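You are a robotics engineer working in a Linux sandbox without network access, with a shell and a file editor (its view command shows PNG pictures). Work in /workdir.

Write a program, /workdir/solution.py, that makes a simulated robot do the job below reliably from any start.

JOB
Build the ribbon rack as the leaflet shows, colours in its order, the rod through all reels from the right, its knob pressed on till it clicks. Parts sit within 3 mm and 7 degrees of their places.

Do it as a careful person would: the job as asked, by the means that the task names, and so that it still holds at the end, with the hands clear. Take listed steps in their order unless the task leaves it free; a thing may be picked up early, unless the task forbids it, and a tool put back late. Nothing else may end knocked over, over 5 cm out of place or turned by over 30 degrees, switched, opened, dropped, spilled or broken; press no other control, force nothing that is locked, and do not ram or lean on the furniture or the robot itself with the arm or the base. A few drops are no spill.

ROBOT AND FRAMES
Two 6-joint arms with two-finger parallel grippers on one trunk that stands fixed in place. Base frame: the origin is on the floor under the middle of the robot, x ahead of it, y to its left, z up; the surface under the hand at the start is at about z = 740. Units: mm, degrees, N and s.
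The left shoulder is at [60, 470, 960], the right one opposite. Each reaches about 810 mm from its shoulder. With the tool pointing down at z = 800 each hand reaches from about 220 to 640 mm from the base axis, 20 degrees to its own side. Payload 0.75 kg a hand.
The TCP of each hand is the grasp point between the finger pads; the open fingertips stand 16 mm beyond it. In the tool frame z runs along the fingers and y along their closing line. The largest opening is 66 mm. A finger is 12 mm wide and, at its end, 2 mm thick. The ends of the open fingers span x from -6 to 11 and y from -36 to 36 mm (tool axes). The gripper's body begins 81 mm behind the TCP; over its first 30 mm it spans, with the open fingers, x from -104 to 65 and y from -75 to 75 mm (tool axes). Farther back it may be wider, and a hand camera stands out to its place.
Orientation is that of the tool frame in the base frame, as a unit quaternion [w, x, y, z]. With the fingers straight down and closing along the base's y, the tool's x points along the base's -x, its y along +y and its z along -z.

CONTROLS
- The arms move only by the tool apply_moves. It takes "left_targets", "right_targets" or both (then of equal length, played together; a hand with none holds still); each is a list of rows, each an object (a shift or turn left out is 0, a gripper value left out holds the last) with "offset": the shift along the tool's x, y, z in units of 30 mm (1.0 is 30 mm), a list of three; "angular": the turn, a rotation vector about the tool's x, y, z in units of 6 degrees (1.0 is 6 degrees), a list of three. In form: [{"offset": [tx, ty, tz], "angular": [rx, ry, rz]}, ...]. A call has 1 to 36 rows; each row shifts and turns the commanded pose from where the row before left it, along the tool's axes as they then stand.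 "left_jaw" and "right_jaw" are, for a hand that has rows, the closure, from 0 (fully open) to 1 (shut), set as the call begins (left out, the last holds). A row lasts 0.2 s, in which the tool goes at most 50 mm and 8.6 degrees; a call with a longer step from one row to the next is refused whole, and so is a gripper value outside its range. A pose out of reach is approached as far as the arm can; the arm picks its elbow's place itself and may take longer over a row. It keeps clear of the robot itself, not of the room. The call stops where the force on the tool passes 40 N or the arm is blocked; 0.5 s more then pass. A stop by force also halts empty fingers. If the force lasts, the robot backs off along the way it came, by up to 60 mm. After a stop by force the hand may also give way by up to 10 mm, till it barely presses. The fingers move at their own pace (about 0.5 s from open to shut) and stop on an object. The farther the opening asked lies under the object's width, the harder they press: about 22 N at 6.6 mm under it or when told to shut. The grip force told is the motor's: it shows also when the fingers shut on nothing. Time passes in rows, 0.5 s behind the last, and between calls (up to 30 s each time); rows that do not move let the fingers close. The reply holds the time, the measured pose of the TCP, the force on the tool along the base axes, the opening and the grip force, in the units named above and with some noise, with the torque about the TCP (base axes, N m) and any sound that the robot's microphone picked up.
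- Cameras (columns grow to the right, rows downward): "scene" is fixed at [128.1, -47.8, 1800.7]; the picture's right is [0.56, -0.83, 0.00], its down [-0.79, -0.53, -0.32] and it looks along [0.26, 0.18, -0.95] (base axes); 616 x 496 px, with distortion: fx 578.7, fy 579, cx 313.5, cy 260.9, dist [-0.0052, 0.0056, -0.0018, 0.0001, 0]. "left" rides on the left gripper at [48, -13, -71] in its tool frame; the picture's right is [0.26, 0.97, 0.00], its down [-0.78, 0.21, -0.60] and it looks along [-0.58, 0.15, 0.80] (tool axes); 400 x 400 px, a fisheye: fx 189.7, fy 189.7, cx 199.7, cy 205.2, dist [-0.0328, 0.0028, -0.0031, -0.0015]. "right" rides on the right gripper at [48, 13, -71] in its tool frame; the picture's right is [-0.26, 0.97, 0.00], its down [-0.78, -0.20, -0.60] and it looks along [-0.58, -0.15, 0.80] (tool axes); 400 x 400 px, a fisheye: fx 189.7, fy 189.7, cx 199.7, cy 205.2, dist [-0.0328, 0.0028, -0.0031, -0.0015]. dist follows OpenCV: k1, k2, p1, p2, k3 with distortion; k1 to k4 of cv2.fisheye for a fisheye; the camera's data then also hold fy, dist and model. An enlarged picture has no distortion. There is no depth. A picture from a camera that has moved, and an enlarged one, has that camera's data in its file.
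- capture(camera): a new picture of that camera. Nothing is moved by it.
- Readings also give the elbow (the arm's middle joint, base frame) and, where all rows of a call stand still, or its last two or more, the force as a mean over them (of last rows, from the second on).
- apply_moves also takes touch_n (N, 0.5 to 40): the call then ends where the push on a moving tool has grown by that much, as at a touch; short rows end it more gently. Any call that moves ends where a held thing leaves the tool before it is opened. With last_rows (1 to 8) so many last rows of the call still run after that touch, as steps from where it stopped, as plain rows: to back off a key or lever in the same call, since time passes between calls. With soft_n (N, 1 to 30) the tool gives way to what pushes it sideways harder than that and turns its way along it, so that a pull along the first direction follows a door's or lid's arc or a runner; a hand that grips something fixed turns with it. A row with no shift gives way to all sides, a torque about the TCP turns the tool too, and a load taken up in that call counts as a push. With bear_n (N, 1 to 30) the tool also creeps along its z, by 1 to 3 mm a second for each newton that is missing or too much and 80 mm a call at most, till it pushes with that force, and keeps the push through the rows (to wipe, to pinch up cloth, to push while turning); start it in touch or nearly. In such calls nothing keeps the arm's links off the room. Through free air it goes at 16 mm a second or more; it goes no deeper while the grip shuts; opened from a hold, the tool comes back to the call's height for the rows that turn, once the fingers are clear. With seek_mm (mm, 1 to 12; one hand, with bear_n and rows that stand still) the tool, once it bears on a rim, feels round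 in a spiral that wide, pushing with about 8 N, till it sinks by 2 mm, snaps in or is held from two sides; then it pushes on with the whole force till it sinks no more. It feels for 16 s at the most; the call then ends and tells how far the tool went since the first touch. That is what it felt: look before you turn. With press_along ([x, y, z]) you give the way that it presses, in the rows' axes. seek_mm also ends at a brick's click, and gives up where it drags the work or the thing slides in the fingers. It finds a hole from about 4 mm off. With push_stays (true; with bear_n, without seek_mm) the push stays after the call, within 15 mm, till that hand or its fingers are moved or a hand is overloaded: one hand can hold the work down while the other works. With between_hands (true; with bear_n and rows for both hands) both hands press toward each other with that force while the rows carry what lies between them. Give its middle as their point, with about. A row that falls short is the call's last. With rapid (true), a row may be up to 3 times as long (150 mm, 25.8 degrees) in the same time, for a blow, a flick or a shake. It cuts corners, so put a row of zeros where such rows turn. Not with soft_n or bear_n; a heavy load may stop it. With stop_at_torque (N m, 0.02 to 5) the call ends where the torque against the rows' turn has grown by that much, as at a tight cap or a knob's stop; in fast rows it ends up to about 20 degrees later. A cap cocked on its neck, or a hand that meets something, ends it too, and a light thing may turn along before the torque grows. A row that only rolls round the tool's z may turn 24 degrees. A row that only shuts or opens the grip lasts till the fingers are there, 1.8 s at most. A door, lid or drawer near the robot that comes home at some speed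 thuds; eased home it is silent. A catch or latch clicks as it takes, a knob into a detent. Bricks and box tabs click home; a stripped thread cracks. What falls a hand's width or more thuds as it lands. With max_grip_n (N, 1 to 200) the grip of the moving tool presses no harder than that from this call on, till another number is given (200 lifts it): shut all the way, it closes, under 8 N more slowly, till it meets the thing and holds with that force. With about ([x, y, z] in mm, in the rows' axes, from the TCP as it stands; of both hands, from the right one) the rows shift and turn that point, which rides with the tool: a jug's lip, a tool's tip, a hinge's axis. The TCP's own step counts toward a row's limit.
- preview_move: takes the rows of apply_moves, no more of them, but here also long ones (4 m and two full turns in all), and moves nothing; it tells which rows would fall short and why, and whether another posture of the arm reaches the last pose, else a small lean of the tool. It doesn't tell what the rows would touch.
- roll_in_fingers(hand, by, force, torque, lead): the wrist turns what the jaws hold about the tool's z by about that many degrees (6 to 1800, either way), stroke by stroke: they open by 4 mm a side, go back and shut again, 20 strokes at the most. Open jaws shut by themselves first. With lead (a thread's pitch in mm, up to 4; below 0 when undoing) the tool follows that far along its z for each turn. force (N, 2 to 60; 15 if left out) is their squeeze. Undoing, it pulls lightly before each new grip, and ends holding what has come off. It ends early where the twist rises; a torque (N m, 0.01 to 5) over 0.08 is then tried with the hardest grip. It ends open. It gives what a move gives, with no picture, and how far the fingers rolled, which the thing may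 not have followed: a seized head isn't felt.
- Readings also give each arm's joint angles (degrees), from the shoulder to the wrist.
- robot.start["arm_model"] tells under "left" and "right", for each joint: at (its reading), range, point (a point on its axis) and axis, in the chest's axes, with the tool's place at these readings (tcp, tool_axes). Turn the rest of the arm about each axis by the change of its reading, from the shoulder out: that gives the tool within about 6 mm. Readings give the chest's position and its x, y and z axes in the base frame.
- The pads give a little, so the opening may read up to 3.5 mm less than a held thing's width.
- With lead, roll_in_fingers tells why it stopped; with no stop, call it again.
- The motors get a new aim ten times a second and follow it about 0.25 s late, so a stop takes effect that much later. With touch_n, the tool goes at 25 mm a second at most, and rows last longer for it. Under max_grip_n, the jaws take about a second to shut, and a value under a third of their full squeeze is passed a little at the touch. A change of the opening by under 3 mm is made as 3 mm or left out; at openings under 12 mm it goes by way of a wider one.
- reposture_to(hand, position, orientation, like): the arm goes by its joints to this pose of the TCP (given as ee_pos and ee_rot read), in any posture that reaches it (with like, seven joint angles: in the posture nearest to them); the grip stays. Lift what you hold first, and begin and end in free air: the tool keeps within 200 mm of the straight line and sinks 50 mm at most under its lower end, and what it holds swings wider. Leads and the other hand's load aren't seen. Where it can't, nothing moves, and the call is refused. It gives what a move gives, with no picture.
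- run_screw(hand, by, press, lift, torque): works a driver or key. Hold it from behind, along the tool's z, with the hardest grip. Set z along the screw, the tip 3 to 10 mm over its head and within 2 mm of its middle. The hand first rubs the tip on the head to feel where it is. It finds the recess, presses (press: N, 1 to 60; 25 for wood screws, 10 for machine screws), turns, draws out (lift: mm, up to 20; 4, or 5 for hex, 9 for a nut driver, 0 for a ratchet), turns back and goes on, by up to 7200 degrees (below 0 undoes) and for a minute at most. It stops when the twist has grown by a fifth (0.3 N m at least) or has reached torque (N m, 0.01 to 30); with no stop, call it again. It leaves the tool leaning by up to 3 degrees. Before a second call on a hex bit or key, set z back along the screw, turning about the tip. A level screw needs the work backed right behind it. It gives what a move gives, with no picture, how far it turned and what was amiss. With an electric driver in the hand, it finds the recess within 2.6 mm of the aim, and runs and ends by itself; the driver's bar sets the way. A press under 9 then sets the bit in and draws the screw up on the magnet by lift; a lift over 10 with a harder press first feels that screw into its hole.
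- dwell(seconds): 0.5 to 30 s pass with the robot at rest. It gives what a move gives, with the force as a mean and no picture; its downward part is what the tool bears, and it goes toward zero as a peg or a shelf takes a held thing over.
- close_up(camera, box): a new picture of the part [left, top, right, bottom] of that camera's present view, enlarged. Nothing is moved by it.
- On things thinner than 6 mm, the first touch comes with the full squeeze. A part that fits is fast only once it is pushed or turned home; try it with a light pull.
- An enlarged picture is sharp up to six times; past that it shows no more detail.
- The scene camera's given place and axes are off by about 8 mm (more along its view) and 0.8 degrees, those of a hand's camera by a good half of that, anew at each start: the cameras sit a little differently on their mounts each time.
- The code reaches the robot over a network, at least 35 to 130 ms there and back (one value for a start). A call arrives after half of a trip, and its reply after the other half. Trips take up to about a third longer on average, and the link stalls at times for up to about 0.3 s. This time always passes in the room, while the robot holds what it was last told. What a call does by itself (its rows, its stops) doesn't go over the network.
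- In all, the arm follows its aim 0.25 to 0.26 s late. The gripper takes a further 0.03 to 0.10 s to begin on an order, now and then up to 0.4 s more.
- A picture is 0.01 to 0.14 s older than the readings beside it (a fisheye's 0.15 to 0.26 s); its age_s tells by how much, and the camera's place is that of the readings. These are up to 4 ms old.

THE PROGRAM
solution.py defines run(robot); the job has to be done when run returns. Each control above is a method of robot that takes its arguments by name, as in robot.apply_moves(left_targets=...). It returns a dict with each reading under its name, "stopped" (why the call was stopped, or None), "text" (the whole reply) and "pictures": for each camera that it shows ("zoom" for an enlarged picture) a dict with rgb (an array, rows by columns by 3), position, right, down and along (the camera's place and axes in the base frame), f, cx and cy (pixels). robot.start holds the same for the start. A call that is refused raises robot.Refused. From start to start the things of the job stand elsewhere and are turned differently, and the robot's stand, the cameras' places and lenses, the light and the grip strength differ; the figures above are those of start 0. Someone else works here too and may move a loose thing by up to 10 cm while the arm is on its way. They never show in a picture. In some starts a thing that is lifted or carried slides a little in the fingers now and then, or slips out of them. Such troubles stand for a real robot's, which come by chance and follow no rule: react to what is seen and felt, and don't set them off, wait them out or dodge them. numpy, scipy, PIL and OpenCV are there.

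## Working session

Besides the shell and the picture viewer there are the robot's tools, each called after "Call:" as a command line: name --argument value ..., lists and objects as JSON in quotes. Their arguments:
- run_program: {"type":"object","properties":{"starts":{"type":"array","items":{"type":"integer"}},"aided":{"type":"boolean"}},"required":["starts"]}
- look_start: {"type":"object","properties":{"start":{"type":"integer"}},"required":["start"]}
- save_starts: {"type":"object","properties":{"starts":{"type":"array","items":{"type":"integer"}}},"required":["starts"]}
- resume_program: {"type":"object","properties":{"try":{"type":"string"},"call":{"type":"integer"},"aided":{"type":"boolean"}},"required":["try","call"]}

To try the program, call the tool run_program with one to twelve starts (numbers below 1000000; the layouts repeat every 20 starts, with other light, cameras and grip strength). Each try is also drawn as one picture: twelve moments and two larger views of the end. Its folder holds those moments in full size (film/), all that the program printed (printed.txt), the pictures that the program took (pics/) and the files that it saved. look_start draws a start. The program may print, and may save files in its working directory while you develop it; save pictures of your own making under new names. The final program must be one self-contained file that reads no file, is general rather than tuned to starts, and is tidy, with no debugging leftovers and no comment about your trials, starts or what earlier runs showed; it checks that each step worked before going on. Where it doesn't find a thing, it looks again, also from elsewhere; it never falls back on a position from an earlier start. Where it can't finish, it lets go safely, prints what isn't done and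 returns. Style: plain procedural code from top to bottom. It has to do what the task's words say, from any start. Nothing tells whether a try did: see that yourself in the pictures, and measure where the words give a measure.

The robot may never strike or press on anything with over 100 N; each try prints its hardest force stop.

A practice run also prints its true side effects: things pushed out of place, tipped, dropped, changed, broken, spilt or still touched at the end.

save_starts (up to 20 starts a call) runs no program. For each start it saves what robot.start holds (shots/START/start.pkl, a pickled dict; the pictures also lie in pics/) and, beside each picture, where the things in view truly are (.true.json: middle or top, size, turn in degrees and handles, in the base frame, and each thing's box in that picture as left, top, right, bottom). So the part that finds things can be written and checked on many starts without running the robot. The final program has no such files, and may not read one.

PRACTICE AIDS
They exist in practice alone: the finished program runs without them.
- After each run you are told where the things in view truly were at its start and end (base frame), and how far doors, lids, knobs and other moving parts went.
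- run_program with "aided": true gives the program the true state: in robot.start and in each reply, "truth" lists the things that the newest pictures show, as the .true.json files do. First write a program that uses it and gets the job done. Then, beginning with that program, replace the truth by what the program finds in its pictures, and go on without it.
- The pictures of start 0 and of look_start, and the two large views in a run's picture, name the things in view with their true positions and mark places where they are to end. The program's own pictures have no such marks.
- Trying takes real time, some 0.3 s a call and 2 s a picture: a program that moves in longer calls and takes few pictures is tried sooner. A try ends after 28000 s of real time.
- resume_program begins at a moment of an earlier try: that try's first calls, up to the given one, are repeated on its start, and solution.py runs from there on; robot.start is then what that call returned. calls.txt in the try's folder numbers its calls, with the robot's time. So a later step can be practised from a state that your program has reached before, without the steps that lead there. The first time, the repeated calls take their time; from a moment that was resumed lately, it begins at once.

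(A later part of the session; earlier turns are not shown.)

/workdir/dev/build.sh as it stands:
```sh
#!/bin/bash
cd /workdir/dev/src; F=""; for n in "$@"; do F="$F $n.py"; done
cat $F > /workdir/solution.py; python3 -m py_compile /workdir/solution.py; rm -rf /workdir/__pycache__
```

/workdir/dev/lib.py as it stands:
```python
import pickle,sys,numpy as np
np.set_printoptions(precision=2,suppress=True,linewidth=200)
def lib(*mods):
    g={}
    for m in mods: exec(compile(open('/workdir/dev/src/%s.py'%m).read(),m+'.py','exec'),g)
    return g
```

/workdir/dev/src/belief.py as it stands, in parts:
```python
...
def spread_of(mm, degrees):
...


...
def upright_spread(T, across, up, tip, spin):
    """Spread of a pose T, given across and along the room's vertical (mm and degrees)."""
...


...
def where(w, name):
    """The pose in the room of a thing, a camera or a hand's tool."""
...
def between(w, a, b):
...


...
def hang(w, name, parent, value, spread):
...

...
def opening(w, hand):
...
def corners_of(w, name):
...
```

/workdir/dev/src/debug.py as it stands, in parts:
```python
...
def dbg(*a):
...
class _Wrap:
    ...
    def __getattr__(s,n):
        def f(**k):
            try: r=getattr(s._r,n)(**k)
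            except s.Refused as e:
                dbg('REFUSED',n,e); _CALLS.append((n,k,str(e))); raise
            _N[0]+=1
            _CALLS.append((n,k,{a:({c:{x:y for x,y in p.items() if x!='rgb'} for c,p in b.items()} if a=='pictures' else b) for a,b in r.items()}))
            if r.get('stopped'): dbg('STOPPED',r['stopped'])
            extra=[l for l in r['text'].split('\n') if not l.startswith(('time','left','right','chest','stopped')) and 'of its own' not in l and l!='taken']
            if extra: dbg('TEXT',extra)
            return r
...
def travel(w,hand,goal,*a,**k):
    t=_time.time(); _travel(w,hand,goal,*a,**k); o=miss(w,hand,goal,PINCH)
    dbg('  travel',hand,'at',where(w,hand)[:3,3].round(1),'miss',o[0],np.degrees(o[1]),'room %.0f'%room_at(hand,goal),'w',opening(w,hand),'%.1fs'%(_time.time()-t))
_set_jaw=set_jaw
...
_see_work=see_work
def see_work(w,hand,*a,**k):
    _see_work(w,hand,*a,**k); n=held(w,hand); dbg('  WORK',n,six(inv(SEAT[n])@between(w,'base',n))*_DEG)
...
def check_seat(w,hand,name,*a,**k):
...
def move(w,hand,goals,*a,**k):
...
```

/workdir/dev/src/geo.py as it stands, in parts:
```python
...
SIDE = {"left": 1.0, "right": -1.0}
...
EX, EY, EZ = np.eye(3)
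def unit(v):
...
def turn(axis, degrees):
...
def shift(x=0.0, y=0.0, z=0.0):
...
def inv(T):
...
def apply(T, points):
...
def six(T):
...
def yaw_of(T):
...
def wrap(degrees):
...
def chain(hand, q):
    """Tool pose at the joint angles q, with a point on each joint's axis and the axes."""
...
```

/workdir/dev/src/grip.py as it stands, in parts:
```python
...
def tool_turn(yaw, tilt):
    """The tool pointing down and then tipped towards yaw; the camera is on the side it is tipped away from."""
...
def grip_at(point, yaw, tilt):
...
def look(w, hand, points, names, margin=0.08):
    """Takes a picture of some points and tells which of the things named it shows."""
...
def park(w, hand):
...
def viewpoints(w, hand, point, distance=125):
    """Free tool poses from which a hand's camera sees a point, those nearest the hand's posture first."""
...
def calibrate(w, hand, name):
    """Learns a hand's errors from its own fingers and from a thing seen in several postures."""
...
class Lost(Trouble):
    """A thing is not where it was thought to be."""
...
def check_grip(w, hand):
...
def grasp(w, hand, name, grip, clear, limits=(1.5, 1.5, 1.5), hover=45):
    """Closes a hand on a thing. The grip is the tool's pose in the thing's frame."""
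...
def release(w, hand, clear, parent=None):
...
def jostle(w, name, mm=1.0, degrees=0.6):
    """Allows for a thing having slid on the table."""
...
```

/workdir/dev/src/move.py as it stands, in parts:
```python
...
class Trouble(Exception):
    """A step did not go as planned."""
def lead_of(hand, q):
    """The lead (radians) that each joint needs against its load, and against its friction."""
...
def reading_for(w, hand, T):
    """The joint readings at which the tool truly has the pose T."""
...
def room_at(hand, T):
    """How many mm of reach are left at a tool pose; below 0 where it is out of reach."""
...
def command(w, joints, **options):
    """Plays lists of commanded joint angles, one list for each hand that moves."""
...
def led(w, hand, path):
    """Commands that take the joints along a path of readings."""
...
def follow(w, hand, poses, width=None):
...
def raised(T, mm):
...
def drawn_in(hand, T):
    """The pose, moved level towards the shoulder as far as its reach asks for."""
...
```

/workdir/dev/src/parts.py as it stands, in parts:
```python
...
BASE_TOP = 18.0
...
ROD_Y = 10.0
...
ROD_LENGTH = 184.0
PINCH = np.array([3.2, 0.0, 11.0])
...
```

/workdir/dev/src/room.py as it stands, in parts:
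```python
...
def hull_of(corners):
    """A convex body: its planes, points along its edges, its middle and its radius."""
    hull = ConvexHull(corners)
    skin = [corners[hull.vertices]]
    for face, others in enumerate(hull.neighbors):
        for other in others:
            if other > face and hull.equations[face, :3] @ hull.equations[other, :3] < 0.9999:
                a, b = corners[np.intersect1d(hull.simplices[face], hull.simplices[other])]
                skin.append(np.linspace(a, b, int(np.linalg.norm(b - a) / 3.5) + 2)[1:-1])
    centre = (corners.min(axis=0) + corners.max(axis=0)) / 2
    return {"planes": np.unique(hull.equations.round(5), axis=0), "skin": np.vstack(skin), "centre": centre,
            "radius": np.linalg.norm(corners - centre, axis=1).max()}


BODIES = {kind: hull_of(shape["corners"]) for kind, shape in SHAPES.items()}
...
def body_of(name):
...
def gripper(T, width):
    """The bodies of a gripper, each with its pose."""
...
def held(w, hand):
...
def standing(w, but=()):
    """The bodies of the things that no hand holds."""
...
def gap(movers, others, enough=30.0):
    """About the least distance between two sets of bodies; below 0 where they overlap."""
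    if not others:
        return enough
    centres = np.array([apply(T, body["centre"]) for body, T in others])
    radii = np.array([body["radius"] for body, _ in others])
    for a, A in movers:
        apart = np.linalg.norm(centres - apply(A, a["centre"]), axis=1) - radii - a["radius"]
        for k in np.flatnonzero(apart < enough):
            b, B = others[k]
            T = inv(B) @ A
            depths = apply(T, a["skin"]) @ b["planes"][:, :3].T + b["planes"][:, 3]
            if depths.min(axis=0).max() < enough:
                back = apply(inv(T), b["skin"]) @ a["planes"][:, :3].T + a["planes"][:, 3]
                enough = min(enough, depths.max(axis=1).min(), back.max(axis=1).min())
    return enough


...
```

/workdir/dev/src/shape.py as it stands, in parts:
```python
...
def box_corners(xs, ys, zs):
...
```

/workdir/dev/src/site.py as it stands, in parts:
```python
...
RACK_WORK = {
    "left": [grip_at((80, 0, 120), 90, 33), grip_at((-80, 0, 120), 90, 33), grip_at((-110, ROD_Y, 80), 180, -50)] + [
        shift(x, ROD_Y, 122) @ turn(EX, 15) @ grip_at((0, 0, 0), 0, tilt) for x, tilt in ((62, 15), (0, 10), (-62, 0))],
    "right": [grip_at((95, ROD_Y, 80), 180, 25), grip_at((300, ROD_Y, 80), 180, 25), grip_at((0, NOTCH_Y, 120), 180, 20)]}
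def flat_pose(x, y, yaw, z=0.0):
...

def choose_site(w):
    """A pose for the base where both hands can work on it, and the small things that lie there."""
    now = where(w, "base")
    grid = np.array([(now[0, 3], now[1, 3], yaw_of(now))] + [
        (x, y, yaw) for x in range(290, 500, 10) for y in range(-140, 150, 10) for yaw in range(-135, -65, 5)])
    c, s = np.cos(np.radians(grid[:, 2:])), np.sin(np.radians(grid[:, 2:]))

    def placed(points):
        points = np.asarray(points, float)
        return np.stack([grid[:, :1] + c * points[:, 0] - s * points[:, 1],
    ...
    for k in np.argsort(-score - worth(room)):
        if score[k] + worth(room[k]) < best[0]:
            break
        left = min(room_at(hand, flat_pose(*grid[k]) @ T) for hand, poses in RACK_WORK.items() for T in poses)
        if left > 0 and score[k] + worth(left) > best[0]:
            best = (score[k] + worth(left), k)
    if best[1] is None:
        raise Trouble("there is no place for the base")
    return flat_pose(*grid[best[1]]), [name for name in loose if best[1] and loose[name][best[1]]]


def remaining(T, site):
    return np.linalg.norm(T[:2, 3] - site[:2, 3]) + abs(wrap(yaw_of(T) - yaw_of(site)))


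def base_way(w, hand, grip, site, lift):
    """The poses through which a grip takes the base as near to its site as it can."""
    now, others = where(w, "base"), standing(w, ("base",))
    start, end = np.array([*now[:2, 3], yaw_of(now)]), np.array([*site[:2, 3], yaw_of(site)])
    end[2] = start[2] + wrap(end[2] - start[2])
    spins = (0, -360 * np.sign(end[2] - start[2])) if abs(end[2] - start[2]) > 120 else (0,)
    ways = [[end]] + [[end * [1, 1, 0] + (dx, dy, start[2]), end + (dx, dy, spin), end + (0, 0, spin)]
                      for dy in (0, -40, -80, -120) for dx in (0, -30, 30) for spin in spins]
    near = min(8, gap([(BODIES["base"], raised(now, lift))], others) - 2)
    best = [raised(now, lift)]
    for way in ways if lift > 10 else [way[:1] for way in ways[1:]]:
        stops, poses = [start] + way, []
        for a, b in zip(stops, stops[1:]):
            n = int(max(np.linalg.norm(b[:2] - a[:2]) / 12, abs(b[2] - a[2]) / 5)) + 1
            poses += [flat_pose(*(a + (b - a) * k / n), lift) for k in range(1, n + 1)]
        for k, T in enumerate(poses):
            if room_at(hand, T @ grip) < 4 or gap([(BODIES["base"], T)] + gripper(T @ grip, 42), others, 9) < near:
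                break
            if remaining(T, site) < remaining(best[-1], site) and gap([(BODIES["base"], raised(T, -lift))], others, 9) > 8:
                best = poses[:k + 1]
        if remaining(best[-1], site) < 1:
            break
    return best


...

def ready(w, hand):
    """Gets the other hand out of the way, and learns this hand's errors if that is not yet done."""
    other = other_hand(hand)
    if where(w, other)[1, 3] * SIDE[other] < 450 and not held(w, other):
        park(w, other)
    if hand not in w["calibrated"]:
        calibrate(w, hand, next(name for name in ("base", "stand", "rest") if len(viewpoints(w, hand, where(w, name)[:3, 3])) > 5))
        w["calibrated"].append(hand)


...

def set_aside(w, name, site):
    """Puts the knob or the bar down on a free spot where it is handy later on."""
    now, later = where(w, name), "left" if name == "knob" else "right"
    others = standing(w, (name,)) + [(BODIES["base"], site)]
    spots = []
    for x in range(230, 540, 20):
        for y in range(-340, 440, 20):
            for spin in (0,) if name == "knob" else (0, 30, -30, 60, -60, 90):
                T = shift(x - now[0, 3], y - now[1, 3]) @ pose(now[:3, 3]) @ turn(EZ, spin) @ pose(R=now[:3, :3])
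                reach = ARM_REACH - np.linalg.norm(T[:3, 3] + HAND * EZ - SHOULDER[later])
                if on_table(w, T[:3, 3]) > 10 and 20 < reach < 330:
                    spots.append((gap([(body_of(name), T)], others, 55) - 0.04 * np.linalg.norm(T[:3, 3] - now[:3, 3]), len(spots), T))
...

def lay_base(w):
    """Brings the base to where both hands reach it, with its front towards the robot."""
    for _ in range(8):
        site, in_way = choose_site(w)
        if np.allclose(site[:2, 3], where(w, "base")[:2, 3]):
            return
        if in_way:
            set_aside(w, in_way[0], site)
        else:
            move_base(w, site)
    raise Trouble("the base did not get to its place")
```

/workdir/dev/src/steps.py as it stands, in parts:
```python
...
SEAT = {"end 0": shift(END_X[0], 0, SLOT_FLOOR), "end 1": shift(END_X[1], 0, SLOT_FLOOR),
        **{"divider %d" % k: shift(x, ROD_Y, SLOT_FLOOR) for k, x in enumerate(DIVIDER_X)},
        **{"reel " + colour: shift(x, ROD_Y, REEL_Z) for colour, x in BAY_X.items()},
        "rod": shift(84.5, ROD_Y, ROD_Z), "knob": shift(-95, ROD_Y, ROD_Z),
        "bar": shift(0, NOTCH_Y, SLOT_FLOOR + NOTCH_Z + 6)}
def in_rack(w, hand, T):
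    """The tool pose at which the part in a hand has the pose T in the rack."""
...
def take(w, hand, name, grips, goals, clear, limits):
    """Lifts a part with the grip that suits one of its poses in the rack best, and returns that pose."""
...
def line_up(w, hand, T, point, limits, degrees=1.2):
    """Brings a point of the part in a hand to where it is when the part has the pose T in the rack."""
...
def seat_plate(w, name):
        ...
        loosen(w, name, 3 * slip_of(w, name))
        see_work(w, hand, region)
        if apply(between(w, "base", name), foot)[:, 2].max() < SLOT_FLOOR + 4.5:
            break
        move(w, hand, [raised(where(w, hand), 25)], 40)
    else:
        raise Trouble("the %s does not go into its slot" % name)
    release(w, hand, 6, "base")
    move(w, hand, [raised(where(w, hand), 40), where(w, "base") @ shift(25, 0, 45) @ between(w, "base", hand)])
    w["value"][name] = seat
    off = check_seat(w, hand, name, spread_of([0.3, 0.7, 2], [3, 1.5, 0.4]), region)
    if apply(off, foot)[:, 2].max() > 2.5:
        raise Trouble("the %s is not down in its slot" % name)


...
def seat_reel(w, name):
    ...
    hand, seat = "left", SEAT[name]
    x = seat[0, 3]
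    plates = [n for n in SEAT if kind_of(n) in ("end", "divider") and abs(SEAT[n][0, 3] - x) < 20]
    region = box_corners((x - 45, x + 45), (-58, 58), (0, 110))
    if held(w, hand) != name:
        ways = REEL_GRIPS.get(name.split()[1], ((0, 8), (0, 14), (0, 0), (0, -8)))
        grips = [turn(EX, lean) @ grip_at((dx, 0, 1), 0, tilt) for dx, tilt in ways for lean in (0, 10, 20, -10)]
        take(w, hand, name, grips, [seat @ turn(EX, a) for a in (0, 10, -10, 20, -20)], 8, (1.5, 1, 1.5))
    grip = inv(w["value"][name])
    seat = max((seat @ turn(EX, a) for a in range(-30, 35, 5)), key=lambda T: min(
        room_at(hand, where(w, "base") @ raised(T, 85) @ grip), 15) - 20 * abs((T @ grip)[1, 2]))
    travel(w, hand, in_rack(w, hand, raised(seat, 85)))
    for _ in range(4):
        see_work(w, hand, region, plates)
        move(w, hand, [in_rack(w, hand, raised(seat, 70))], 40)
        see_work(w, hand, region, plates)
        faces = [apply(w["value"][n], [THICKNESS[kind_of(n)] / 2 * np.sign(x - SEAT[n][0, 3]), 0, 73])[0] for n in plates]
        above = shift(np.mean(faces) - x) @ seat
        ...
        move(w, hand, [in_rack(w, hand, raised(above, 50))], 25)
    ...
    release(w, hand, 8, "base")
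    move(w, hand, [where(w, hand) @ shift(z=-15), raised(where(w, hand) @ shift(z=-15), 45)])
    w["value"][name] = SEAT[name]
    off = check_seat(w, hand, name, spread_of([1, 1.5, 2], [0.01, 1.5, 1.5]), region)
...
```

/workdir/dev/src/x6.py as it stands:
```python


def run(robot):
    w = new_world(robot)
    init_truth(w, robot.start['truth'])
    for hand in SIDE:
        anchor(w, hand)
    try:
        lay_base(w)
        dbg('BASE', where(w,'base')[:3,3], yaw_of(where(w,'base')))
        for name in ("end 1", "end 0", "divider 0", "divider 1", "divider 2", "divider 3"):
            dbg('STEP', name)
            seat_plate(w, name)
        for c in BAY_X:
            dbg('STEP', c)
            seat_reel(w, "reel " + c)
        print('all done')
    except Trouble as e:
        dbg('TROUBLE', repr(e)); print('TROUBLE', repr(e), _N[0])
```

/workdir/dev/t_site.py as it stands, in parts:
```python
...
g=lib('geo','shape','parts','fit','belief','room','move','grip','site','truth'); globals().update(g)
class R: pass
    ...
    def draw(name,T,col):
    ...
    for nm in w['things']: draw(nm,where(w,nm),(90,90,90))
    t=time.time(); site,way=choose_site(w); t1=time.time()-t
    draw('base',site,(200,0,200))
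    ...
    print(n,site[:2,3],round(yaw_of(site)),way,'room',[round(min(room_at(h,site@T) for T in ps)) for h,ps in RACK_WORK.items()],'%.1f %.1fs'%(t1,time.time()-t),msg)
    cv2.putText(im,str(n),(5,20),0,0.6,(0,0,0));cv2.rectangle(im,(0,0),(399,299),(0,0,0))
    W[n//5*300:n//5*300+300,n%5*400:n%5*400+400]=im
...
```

```bash
cd /workdir/dev/src; python3 - <<'EOF'
s=open('room.py').read()
s=s.replace('''    """A convex body: its planes, points along its edges, its middle and its radius."""''','''    """A convex body: its planes, points along its edges, and the middle and half size of its box."""''')
s=s.replace('''            "radius": np.linalg.norm(corners - centre, axis=1).max()}''','''            "half": corners.max(axis=0) - centre}''')
s=s.replace('''    radii = np.array([body["radius"] for body, _ in others])
''','''    halves = np.array([np.abs(T[:3, :3]) @ body["half"] for body, T in others])
''')
s=s.replace('''        apart = np.linalg.norm(centres - apply(A, a["centre"]), axis=1) - radii - a["radius"]
''','''        apart = (np.abs(centres - apply(A, a["centre"])) - halves - np.abs(A[:3, :3]) @ a["half"]).max(axis=1)
''')
open('room.py','w').write(s)

s=open('site.py').read()
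a=s.index('def choose_site'); b=s.index('def remaining')
s=s.replace('''    """A pose for the base where both hands can work on it, and the small things that lie there."""''','''    """A pose for the base where both hands can work on it, clear of the small parts if that can be had."""''')
s=s.replace('''    return flat_pose(*grid[best[1]]), [name for name in loose if best[1] and loose[name][best[1]]]
''','''    return flat_pose(*grid[best[1]]) if best[1] else None
''')
a=s.index('def base_way'); b=s.index('def ready')
s=s[:a]+'''def base_way(w, hand, grip, site, others):
    """The poses through which a grip slides the base as near to its site as it can."""
    now = where(w, "base")
    start, end = np.array([*now[:2, 3], yaw_of(now)]), np.array([*site[:2, 3], yaw_of(site)])
    end[2] = start[2] + wrap(end[2] - start[2])
    spins = (0, -360 * np.sign(end[2] - start[2])) if abs(end[2] - start[2]) > 120 else (0,)
    asides = sorted(((dx, dy) for dx in (0, -30, 30, -60, 60) for dy in (0, -35, 35, -70, -105)), key=np.linalg.norm)
    ways = [[end]] + [[(*end[:2] + aside, start[2]), (*end[:2] + aside, end[2] + spin), end + (0, 0, spin)]
                      for aside in asides for spin in spins]
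    near, best = min(12, gap([(BODIES["base"], now)], others) - 1), [now]
    for way in ways:
        stops, poses = np.array([start] + way), []
        for a, b in zip(stops, stops[1:]):
            n = int(max(np.linalg.norm(b[:2] - a[:2]) / 10, abs(b[2] - a[2]) / 5)) + 1
            poses += [flat_pose(*(a + (b - a) * k / n)) for k in range(1, n + 1)]
        for k, T in enumerate(poses):
            if room_at(hand, T @ grip) < 4 or gap([(BODIES["base"], T)] + gripper(T @ grip, 42), others, 13) < near:
                break
            if remaining(T, site) < remaining(best[-1], site):
                best = poses[:k + 1]
        if remaining(best[-1], site) < 1:
            break
    return best


def plan_base_move(w, site, but=()):
    """How far from the site the base is left, the hand, its grip across a pair of ribs, and the way."""
    now, others, plans = where(w, "base"), standing(w, ("base",) + but), []
    for x in (0, 31, -31, 62, -62):
        for tilt in (10, 20, 0, -10, 30, -20, 38, -30):
            for hand in SIDE:
                for yaw in (0, 180):
                    height = BASE_TOP + 5.2 * abs(np.sin(np.radians(tilt)))
                    grip = shift(x, ROD_Y, height) @ tool_turn(yaw, tilt) @ shift(-PINCH[0], 0, -16)
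                    if min(room_at(hand, raised(now @ grip, z)) for z in (0, 45)) > 8 and gap(gripper(now @ grip, 58), others) > 10:
                        poses = base_way(w, hand, grip, site, others)
                        plans.append((remaining(poses[-1], site), hand, grip, poses))
                        if plans[-1][0] < 1:
                            return plans[-1]
        if len(plans) > 5:
            break
    return min(plans, key=lambda plan: plan[0], default=(np.inf, None, None, None))


def slide_base(w, hand, grip, poses):
    """The base is too heavy to be carried far out, so the hand only takes some of its weight."""
    grasp(w, hand, "base", raised(grip, -0.5), 8, (3, 2, 1))
    grip = inv(w["value"]["base"])
    follow(w, hand, [raised(T, 8) @ grip for T in [where(w, "base")] + poses + poses[-1:]])
    check_grip(w, hand)
    move(w, hand, [poses[-1] @ grip], 30)
    release(w, hand, 8)
    T = where(w, "base")
    T = flat_pose(*T[:2, 3], yaw_of(T))
    hang(w, "base", None, T, upright_spread(T, 4, 0.3, 0.1, 3))
    move(w, hand, [drawn_in(hand, raised(where(w, hand), 70))], 100, 66)
    if not look(w, hand, corners_of(w, "base"), ["base"], 0.12)[0]:
        raise Lost("base")


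'''+s[b:]
s=s.replace('''def set_aside(w, name, site):''','''def set_aside(w, name, swept):''').replace('''standing(w, (name,)) + [(BODIES["base"], site)]''','''standing(w, (name,)) + swept''')
s=s[:s.index('def lay_base')]+'''def lay_base(w):
    """Brings the base to where both hands reach it, with its front towards the robot."""
    for _ in range(10):
        site = choose_site(w)
        if site is None:
            return
        far = remaining(where(w, "base"), site)
        left, hand, grip, poses = plan_base_move(w, site)
        if left > max(far / 3, 10):
            left, hand, grip, poses = plan_base_move(w, site, ("knob", "bar"))
        if left > far - 5:
            raise Trouble("no hand can bring the base within reach")
        swept = [(BODIES["base"], T) for T in poses[::3] + [poses[-1], site]]
        in_way = [name for name in ("knob", "bar") if gap([(body_of(name), where(w, name))], swept) < 10]
        if in_way:
            set_aside(w, in_way[0], swept)
        elif ready(w, hand):
            slide_base(w, hand, grip, poses)
    raise Trouble("the base did not get to its place")
'''
s=s.replace('''    """Gets the other hand out of the way, and learns this hand's errors if that is not yet done."""''','''    """Gets the other hand out of the way. Tells whether this hand's errors were learnt before; if not, learns them."""''')
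s=s.replace('''    if hand not in w["calibrated"]:
        calibrate(w, hand, next(name for name in ("base", "stand", "rest") if len(viewpoints(w, hand, where(w, name)[:3, 3])) > 5))
        w["calibrated"].append(hand)
''','''    if hand in w["calibrated"]:
        return True
    calibrate(w, hand, next(name for name in ("base", "stand", "rest") if len(viewpoints(w, hand, where(w, name)[:3, 3])) > 5))
    w["calibrated"].append(hand)
    return False
''')
open('site.py','w').write(s)
s=open('../t_site.py').read()
a=s.index('    t=time.time(); site'); b=s.index('    cv2.putText')
s=s[:a]+'''    t=time.time(); msg=[]
    def set_aside(w,name,swept): msg.append('aside '+name); w['value'][name]=shift(0,2000)@w['value'][name]
    def slide_base(w,h,grip,poses):
        msg.append('%s x%.0f tilt %.0f n%d'%(h,apply(grip,PINCH)[0],np.degrees(np.arccos(-grip[2,2])),len(poses)))
        for T in poses: cv2.circle(im,P(T[:3,3]),1,(255,0,0),-1)
        for T in poses[::4]: draw('base',T,(255,220,200))
        w['value']['base']=poses[-1]
    g.update(set_aside=set_aside,slide_base=slide_base,ready=lambda *a:True)
    try: lay_base(w)
    except Trouble as e: msg.append(str(e))
    site=where(w,'base'); draw('base',site,(200,0,200))
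    print(n,site[:2,3],round(yaw_of(site)),'room',[round(min(room_at(h,site@T) for T in ps)) for h,ps in RACK_WORK.items()],'%.1fs'%(time.time()-t),msg)
'''+s[b:]
open('../t_site.py','w').write(s)
EOF
cd ..; python3 t_site.py
```

```text
0 [432.  51.] -105 room [49, 30] 2.6s ['aside knob', 'left x1 tilt 10 n26']
1 [340. -20.] -105 room [38, 29] 0.6s ['right x1 tilt 10 n18']
2 [390. -10.] -105 room [32, 42] 1.6s ['left x0 tilt 0 n44']
3 [460.  30.] -110 room [32, 30] 0.4s ['left x-2 tilt 20 n20']
4 [470.  30.] -105 room [23, 24] 0.4s ['right x2 tilt 20 n6']
5 [416. -18.] -110 room [19, 34] 3.3s ['right x0 tilt 0 n36']
6 [360.  20.] -95 room [47, 59] 6.0s ['aside knob', 'right x-0 tilt 0 n34']
7 [310. -50.] -105 room [17, 18] 4.1s ['aside knob', 'right x0 tilt 0 n24']
8 [450.  20.] -110 room [30, 35] 0.4s ['left x-2 tilt 20 n7']
9 [390. -20.] -110 room [31, 29] 0.8s ['right x1 tilt 10 n26']
10 [460.  30.] -105 room [29, 30] 0.5s ['right x2 tilt 30 n6']
11 [290. -60.] -135 room [33, 10] 3.9s ['aside knob', 'aside bar', 'right x1 tilt 10 n27']
12 [460.  30.] -105 room [29, 30] 0.4s ['left x-2 tilt 20 n8']
13 [370.  90.] -90 room [72, 30] 0.6s ['aside knob', 'left x-1 tilt 10 n19']
14 [390. -20.] -110 room [31, 29] 1.2s ['aside knob', 'right x1 tilt 10 n12']
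15 [460.  30.] -105 room [29, 30] 0.3s ['left x-1 tilt 10 n7']
16 [350.   0.] -95 room [31, 54] 0.4s ['right x1 tilt 10 n20']
17 [420.  40.] -105 room [52, 40] 0.4s ['left x-3 tilt 38 n10']
18 [480.  30.] -110 room [19, 17] 1.2s ['aside knob', 'left x-34 tilt 30 n10']
19 [410. -10.] -110 room [29, 31] 0.4s ['right x1 tilt 10 n7']
```

View /workdir/dev/v.png

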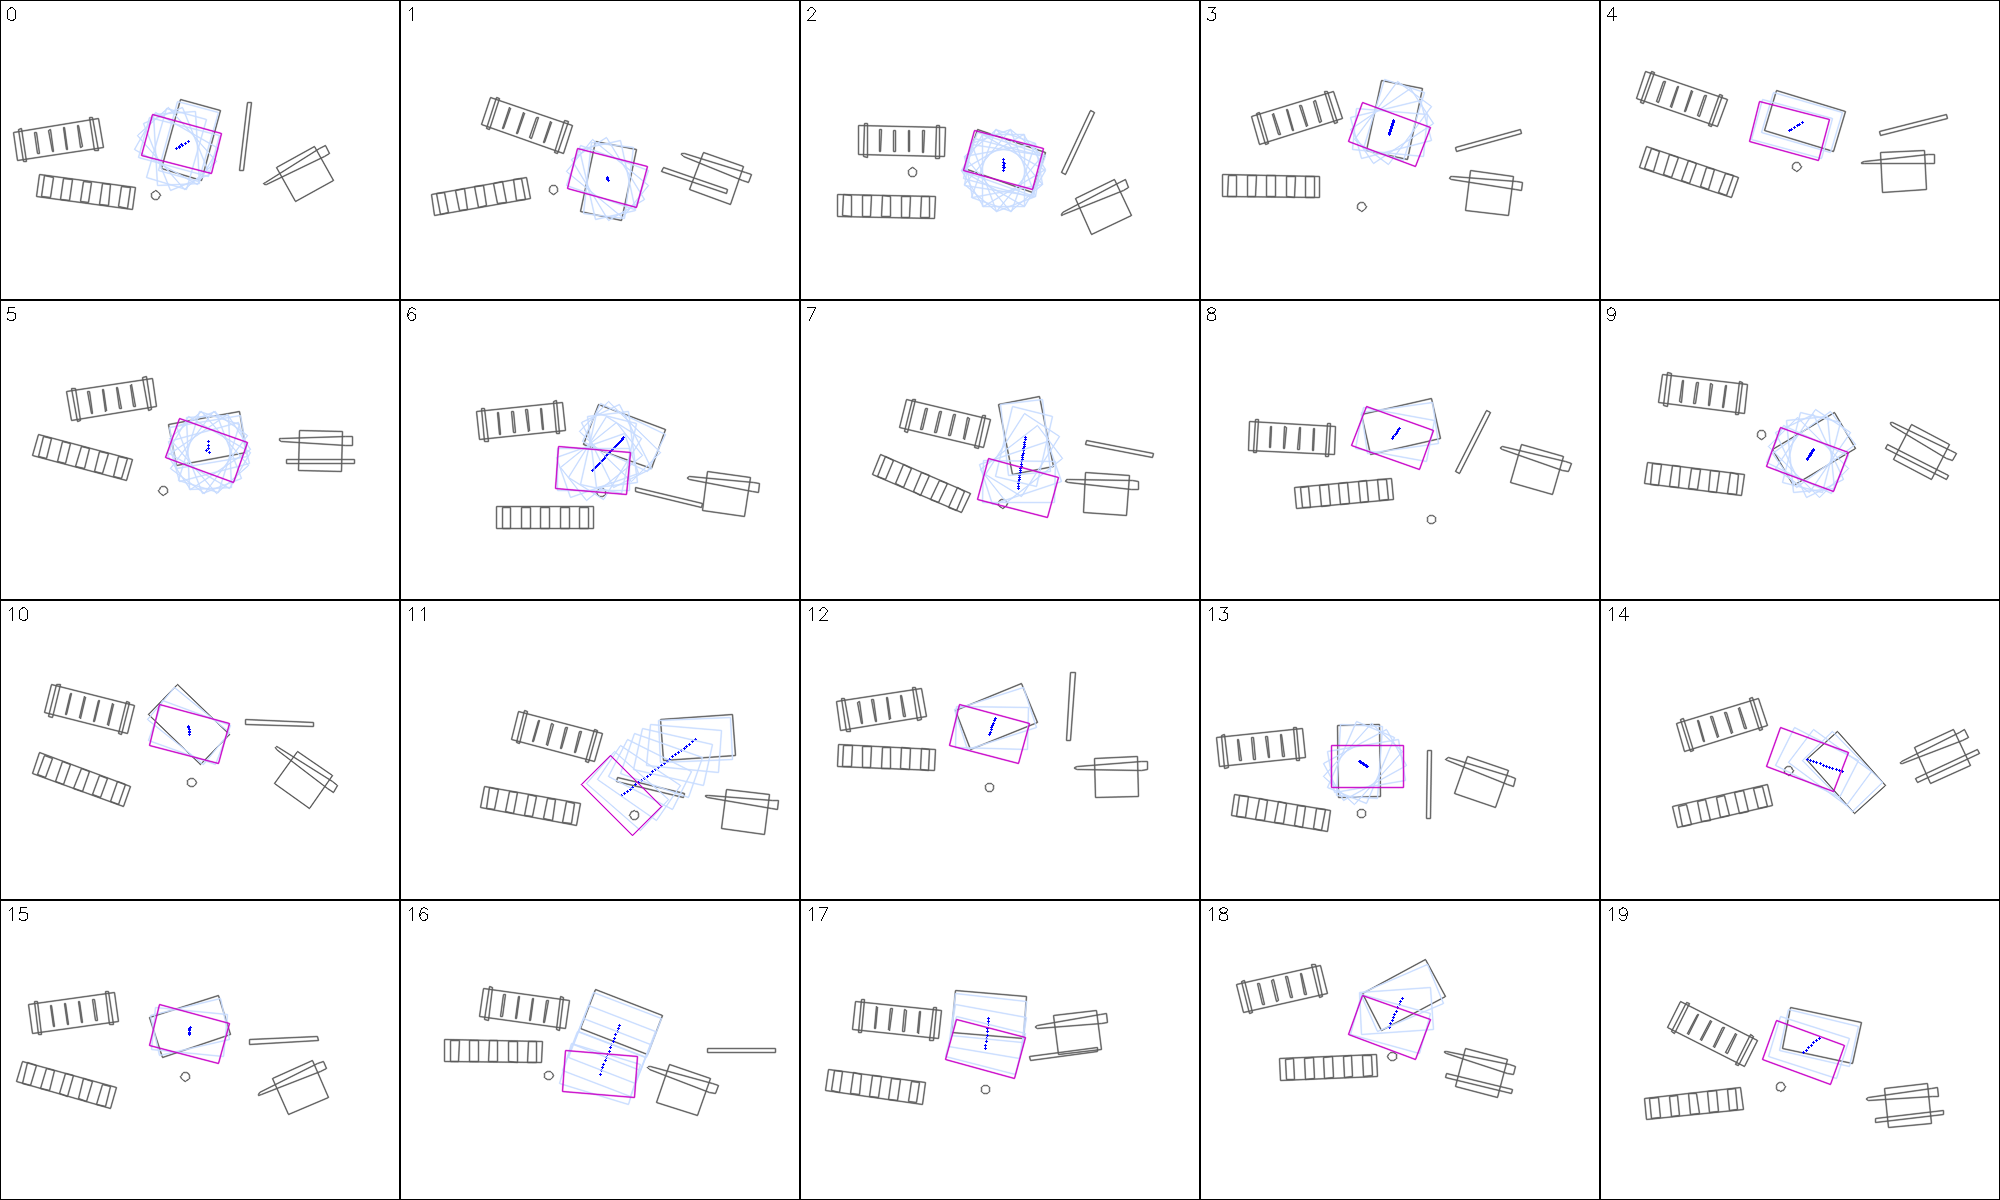

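```bash
cd /workdir/dev/src; python3 - <<'EOF'
s=open('steps.py').read()
s=s.replace('''    move(w, hand, [raised(where(w, hand), 40), where(w, "base") @ shift(25, 0, 45) @ between(w, "base", hand)])
''','''    move(w, hand, [raised(where(w, hand), 40), drawn_in(hand, where(w, "base") @ shift(20, 0, 45) @ between(w, "base", hand))])
''')
s=s.replace('''    grip = inv(w["value"][name])
    seat = max((seat @ turn(EX, a) for a in range(-30, 35, 5)), key=lambda T: min(
        room_at(hand, where(w, "base") @ raised(T, 85) @ grip), 15) - 20 * abs((T @ grip)[1, 2]))
''','''    seat = rolled(w, hand, seat, 85)
''')
s=s.replace('''    move(w, hand, [where(w, hand) @ shift(z=-15), raised(where(w, hand) @ shift(z=-15), 45)])
''','''    move(w, hand, [where(w, hand) @ shift(z=-15), drawn_in(hand, raised(where(w, hand) @ shift(z=-15), 45))])
''')
s=s.replace('''def see_work(''','''def rolled(w, hand, seat, rise):
    """The seat of the round part in a hand, rolled so that the hand comes from above as far as it can reach."""
    def worth(T):
        tool = in_rack(w, hand, T)
        return min(room_at(hand, raised(tool, rise)), 15) - 20 * np.arccos(-unit((T @ inv(w["value"][held(w, hand)]))[1:3, 2])[1])

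    return max((seat @ turn(EX, a) for a in range(-180, 180, 4)), key=worth)


def see_work(''')
s=s.replace('''        return min(room_at(hand, raised(tool, rise)), 15) - 20 * np.arccos(-unit((T @ inv(w["value"][held(w, hand)]))[1:3, 2])[1])
''','''        slant = np.arctan2(abs(tool[2, 1]), tool[2, 0] * (where(w, "base")[:3, 0] @ tool[:3, 2]) - tool[2, 2] * (where(w, "base")[:3, 0] @ tool[:3, 0]))
        return min(room_at(hand, raised(tool, rise)), 15) - 20 * slant
''')
a=s.index('def rolled'); b=s.index('def see_work')
s=s[:a]+'''def rolled(w, hand, seat, rise):
    """The seat of the round part in a hand, rolled so that the hand comes from above, as far as it can reach."""
    def worth(T):
        _, back, down = (T @ inv(w["value"][held(w, hand)]))[:3, 2] * [1, 1, -1]
        return min(room_at(hand, raised(in_rack(w, hand, T), rise)), 15) - 20 * abs(np.arctan2(back, down))

    return max((seat @ turn(EX, a) for a in range(-180, 180, 4)), key=worth)


'''+s[b:]
s+='''

ROD_TIP = -ROD_LENGTH * EX
ROD_GRIPS = [turn(EX, lean) @ grip_at((9, 0, 0), 180, tilt) for lean in (0, 15, -15) for tilt in (25, 15, 35)]


def rod_tip(w):
    return apply(between(w, "base", "rod"), ROD_TIP)


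def thread_rod(w, name):
    """Holds the rod by its head and feeds it through the rack from the right, a bay at a time."""
    hand = "right"
    if held(w, hand) != name:
        take(w, hand, name, ROD_GRIPS, [SEAT[name] @ turn(EX, a) for a in (0, 15, -15)], 9, (1.5, 1.5, 1.5))
    seat = rolled(w, hand, SEAT[name], 0)

    def tip_at(x, dy=0.0, dz=0.0):
        return shift(x + ROD_LENGTH - seat[0, 3], dy, dz) @ seat

    def region(x):
        return box_corners((0, min(x + 90, 170)), (-58, 58), (0, 84))

    travel(w, hand, in_rack(w, hand, tip_at(115, 0, 15)))
    for x in (100, 90):
        see_work(w, hand, region(x), ["end 1"])
        move(w, hand, [in_rack(w, hand, tip_at(x))], 30)
    see_work(w, hand, region(90), ["end 1"])
    line_up(w, hand, tip_at(90), ROD_TIP, (2.5, 1, 1), 0.8)
    for x in (62, 31, 0, -31, -62, -100.5):
        for dy, dz in ((0, 0.5), (0, 2), (2, 1), (-2, 1), (0, -2)):
            move(w, hand, [in_rack(w, hand, tip_at(x, dy, dz))], 20)
            jostle(w, "base", 3, 1)
            see_work(w, hand, region(x), ["end 1"])
            if rod_tip(w)[0] < x + (7 if x > -90 else 3.5):
                break
            move(w, hand, [in_rack(w, hand, tip_at(rod_tip(w)[0] + 8))], 20)
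        else:
            raise Trouble("the rod does not get through")


STIFFNESS = np.array([4.0, 4.3, 3.8, 1.2, 2.1, 0.5])


def squeeze(w, pushes, bias):
    """One step of pressing: each hand is kept at a pose and leads it by as much as its force takes."""
    aims = {}
    for hand, (goal, force) in pushes.items():
        q = reading_for(w, hand, goal)
        T, points, axes = chain(hand, q)
        torques = np.cross(axes, apply(T, PINCH) - points) @ force / 1000
        bias[hand] = bias[hand] + 0.5 * (q - w["joints"][hand])
        aims[hand] = [q + lead_of(hand, q)[0] + np.radians(torques / STIFFNESS) + bias[hand]] * 3
    command(w, aims)


def press_knob(w, name):
    """Sets the knob on the rod's tip and presses it home against the right hand, which holds the rod's head."""
    hand = "left"
    region = box_corners((-130, -30), (-58, 58), (0, 84))
    if held(w, hand) != name:
        grips = [turn(EY, -90) @ grip_at((0, 0, 2), yaw, tilt) for tilt in (42, 45, 38) for yaw in range(-180, 180, 15)]
        take(w, hand, name, grips, [SEAT[name] @ turn(EX, a) for a in range(-180, 180, 15)], 10, (1.5, 1.5, 1.5))
    seat = rolled(w, hand, SEAT[name], 20)
    travel(w, hand, in_rack(w, hand, shift(-35, 0, 15) @ seat))
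    for x in (-26, -19):
        see_work(w, hand, region, ["end 0", "rod"])
        move(w, hand, [in_rack(w, hand, shift(x) @ seat)], 30)
    see_work(w, hand, region, ["end 0", "rod"])
    line_up(w, hand, shift(-19) @ seat, 10 * EX, (2.5, 0.8, 0.8))
    move(w, hand, [in_rack(w, hand, shift(-2) @ seat)], 15)
    see_work(w, hand, region, ["end 0"])
    axis, holding = where(w, "base")[:3, 0], where(w, "right")
    bias = {h: np.zeros(6) for h in SIDE}
    for force in range(3, 34, 3):
        along = inv(seat) @ between(w, "base", name)
        squeeze(w, {hand: (in_rack(w, hand, shift(along[0, 3]) @ seat), force * axis), "right": (holding, -force * axis)}, bias)
        dbg('  press', force, 'knob', six(inv(seat) @ between(w, 'base', name)) * _DEG, 'rod', six(inv(SEAT['rod']) @ between(w, 'base', 'rod')) * _DEG, w['reply']['left_force'], w['reply']['right_force'])
        if "click" in w["reply"]["text"]:
            break
    command(w, {h: led(w, h, [w["joints"][h]] * 3) for h in SIDE})
    jostle(w, "base", 3, 1)
    see_work(w, hand, region, ["end 0"])
    release(w, hand, 8, "base")
    move(w, hand, [where(w, hand) @ shift(z=-30)])
    release(w, "right", 8, "base")
    move(w, "right", [where(w, "right") @ shift(z=-30)])
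    w["value"][name] = seat
    check_seat(w, hand, name, spread_of([3, 1, 1], [0.01, 1.5, 1.5]), region)


def lay_bar(w, name):
    """Lays the guide bar in the notches of the two ends."""
    hand = "right"
    region = box_corners((-100, 100), (-58, 20), (0, 100))
    if held(w, hand) != name:
        grips = [grip_at((0, 0, 2.5), yaw, tilt) for tilt in (15, 25, 5, 35) for yaw in (0, 180)]
        take(w, hand, name, grips, [SEAT[name], SEAT[name] @ turn(EZ, 180)], 9, (3, 1.5, 1.5))
    seat = max((SEAT[name], SEAT[name] @ turn(EZ, 180)), key=lambda T: room_at(hand, in_rack(w, hand, T)))
    travel(w, hand, in_rack(w, hand, raised(seat, 35)))
    for _ in range(4):
        see_work(w, hand, region, ["end 0", "end 1"])
        move(w, hand, [in_rack(w, hand, raised(seat, 18))], 30)
        see_work(w, hand, region, ["end 0", "end 1"])
        line_up(w, hand, raised(seat, 18), np.zeros(3), (0.8, 0.7, 3), 0.8)
        move(w, hand, [in_rack(w, hand, raised(seat, -1))], 20)
        see_work(w, hand, region)
        if apply(between(w, "base", name), [80 * EX, -80 * EX])[:, 2].max() < seat[2, 3] + 4:
            break
        move(w, hand, [raised(where(w, hand), 25)], 40)
    else:
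        raise Trouble("the bar does not go into its notches")
    release(w, hand, 4, "base")
    move(w, hand, [drawn_in(hand, raised(where(w, hand), 50))])
    w["value"][name] = seat
    check_seat(w, hand, name, spread_of([2, 1, 2], [1, 1, 0.5]), region)
'''
open('steps.py','w').write(s)
s=open('debug.py').read()
s=s.replace("t=_time.time(); _travel","t=_time.process_time(); _travel").replace("opening(w,hand),'%.1fs'%(_time.time()-t))","opening(w,hand),'%.1fs'%(_time.process_time()-t))")
s=s.replace("""'of its own' not in l and l!='taken']""","""'of its own' not in l and l!='taken']""")
open('debug.py','w').write(s)
s=open('x6.py').read()
s=s.replace("""        print('all done')""","""        for name, step in (("rod", thread_rod), ("knob", press_knob), ("bar", lay_bar)):
            dbg('STEP', name)
            step(w, name)
        park(w, 'left'); park(w, 'right')
        print('all done')""")
open('x6.py','w').write(s)
EOF
cd ..; ./build.sh geo shape parts fit belief room move grip site truth steps x6 debug
```

```text
(no output)
```

Call:
run_program --starts '[15,8]' --aided true

```text
start 15: the program ran to its end; ended at 484 s after 319 calls; force stops 0; side effects: rack rod is still touched; picture: runs/012_start15/film.png
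truly, at the start (base frame, mm): ribbon rack base middle [483.0, 27.0, 752.0], turned -72.0 degrees; rack end middle [505.0, 450.0, 784.0], turned -82.0 degrees; rack divider middle [510.0, 411.0, 783.0], turned -82.0 degrees; rack divider middle [516.0, 371.0, 783.0], turned -82.0 degrees; rack divider middle [522.0, 332.0, 783.0], turned -82.0 degrees; rack divider middle [527.0, 292.0, 783.0], turned -82.0 degrees; rack end middle [533.0, 252.0, 784.0], turned -82.0 degrees; red satin reel middle [305.0, 319.0, 778.0], turned 74.0 degrees; yellow satin reel middle [350.0, 475.0, 778.0], turned 74.0 degrees; green satin reel middle [291.0, 267.0, 778.0], turned 74.0 degrees; blue satin reel middle [335.0, 423.0, 778.0], turned 74.0 degrees; purple satin reel middle [320.0, 371.0, 778.0], turned 74.0 degrees; reel rod middle [334.0, -255.0, 760.0], turned 24.0 degrees; guide bar middle [444.0, -233.0, 746.0], turned -87.0 degrees; rod knob middle [342.0, 41.0, 750.0], turned 9.0 degrees; reel cradle middle [320.0, 371.0, 747.0], turned -106.0 degrees
truly, at the end (base frame, mm): ribbon rack base middle [459.0, 40.0, 752.0], turned -102.0 degrees; rack end middle [475.0, 118.0, 786.0], turned -102.0 degrees; rack divider middle [459.0, -5.0, 785.0], turned -102.0 degrees; rack divider middle [466.0, 25.0, 785.0], turned -102.0 degrees; rack divider middle [473.0, 55.0, 785.0], turned -102.0 degrees; rack divider middle [479.0, 84.0, 785.0], turned -102.0 degrees; rack end middle [442.0, -39.0, 786.0], turned -102.0 degrees; red satin reel middle [482.0, 99.0, 789.0], turned -12.0 degrees; yellow satin reel middle [475.0, 71.0, 789.0], turned -92.0 degrees; green satin reel middle [469.0, 41.0, 790.0], turned -38.0 degrees; blue satin reel middle [463.0, 12.0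, 791.0], turned -97.0 degrees; purple satin reel middle [457.0, -19.0, 791.0], turned -38.0 degrees; reel rod middle [453.0, -38.0, 793.0], turned 44.0 degrees; guide bar middle [444.0, -233.0, 746.0], turned -87.0 degrees; rod knob middle [342.0, 41.0, 750.0], turned 9.0 degrees; rod rest middle [312.0, -280.0, 751.0], turned -65.0 degrees
TROUBLE Lost('base') 319

start 8: the program ran to its end; ended at 421 s after 291 calls; force stops 0; side effects: rack rod is still touched; picture: runs/012_start8/film.png
truly, at the start (base frame, mm): ribbon rack base middle [482.0, -3.0, 752.0], turned -77.0 degrees; rack end middle [455.0, 400.0, 784.0], turned -93.0 degrees; rack divider middle [453.0, 360.0, 783.0], turned -93.0 degrees; rack divider middle [451.0, 320.0, 783.0], turned -93.0 degrees; rack divider middle [448.0, 280.0, 783.0], turned -93.0 degrees; rack divider middle [446.0, 240.0, 783.0], turned -93.0 degrees; rack end middle [444.0, 200.0, 784.0], turned -93.0 degrees; red satin reel middle [301.0, 101.0, 778.0], turned 96.0 degrees; yellow satin reel middle [286.0, 262.0, 778.0], turned 95.0 degrees; green satin reel middle [306.0, 47.0, 778.0], turned 96.0 degrees; blue satin reel middle [291.0, 208.0, 778.0], turned 95.0 degrees; purple satin reel middle [296.0, 155.0, 778.0], turned 95.0 degrees; reel rod middle [395.0, -376.0, 760.0], turned -16.0 degrees; guide bar middle [438.0, -203.0, 746.0], turned 153.0 degrees; rod knob middle [224.0, -87.0, 750.0], turned 75.0 degrees; reel cradle middle [296.0, 155.0, 747.0], turned -85.0 degrees
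truly, at the end (base frame, mm): ribbon rack base middle [459.0, 26.0, 752.0], turned -108.0 degrees; rack end middle [484.0, 102.0, 786.0], turned -108.0 degrees; rack divider middle [454.0, -20.0, 785.0], turned -108.0 degrees; rack divider middle [464.0, 9.0, 785.0], turned -108.0 degrees; rack divider middle [474.0, 37.0, 785.0], turned -108.0 degrees; rack divider middle [483.0, 67.0, 785.0], turned -108.0 degrees; rack end middle [434.0, -50.0, 786.0], turned -108.0 degrees; red satin reel middle [488.0, 80.0, 789.0], turned -18.0 degrees; yellow satin reel middle [478.0, 51.0, 789.0], turned -18.0 degrees; green satin reel middle [469.0, 23.0, 789.0], turned -18.0 degrees; blue satin reel middle [459.0, -5.0, 789.0], turned -18.0 degrees; purple satin reel middle [450.0, -34.0, 789.0], turned -18.0 degrees; reel rod middle [406.0, -152.0, 798.0], turned -157.0 degrees; guide bar middle [438.0, -203.0, 746.0], turned 153.0 degrees; rod knob middle [224.0, -87.0, 750.0], turned 75.0 degrees; rod rest middle [362.0, -381.0, 751.0], turned -105.0 degrees
TROUBLE Trouble('the rod does not get through') 291
```

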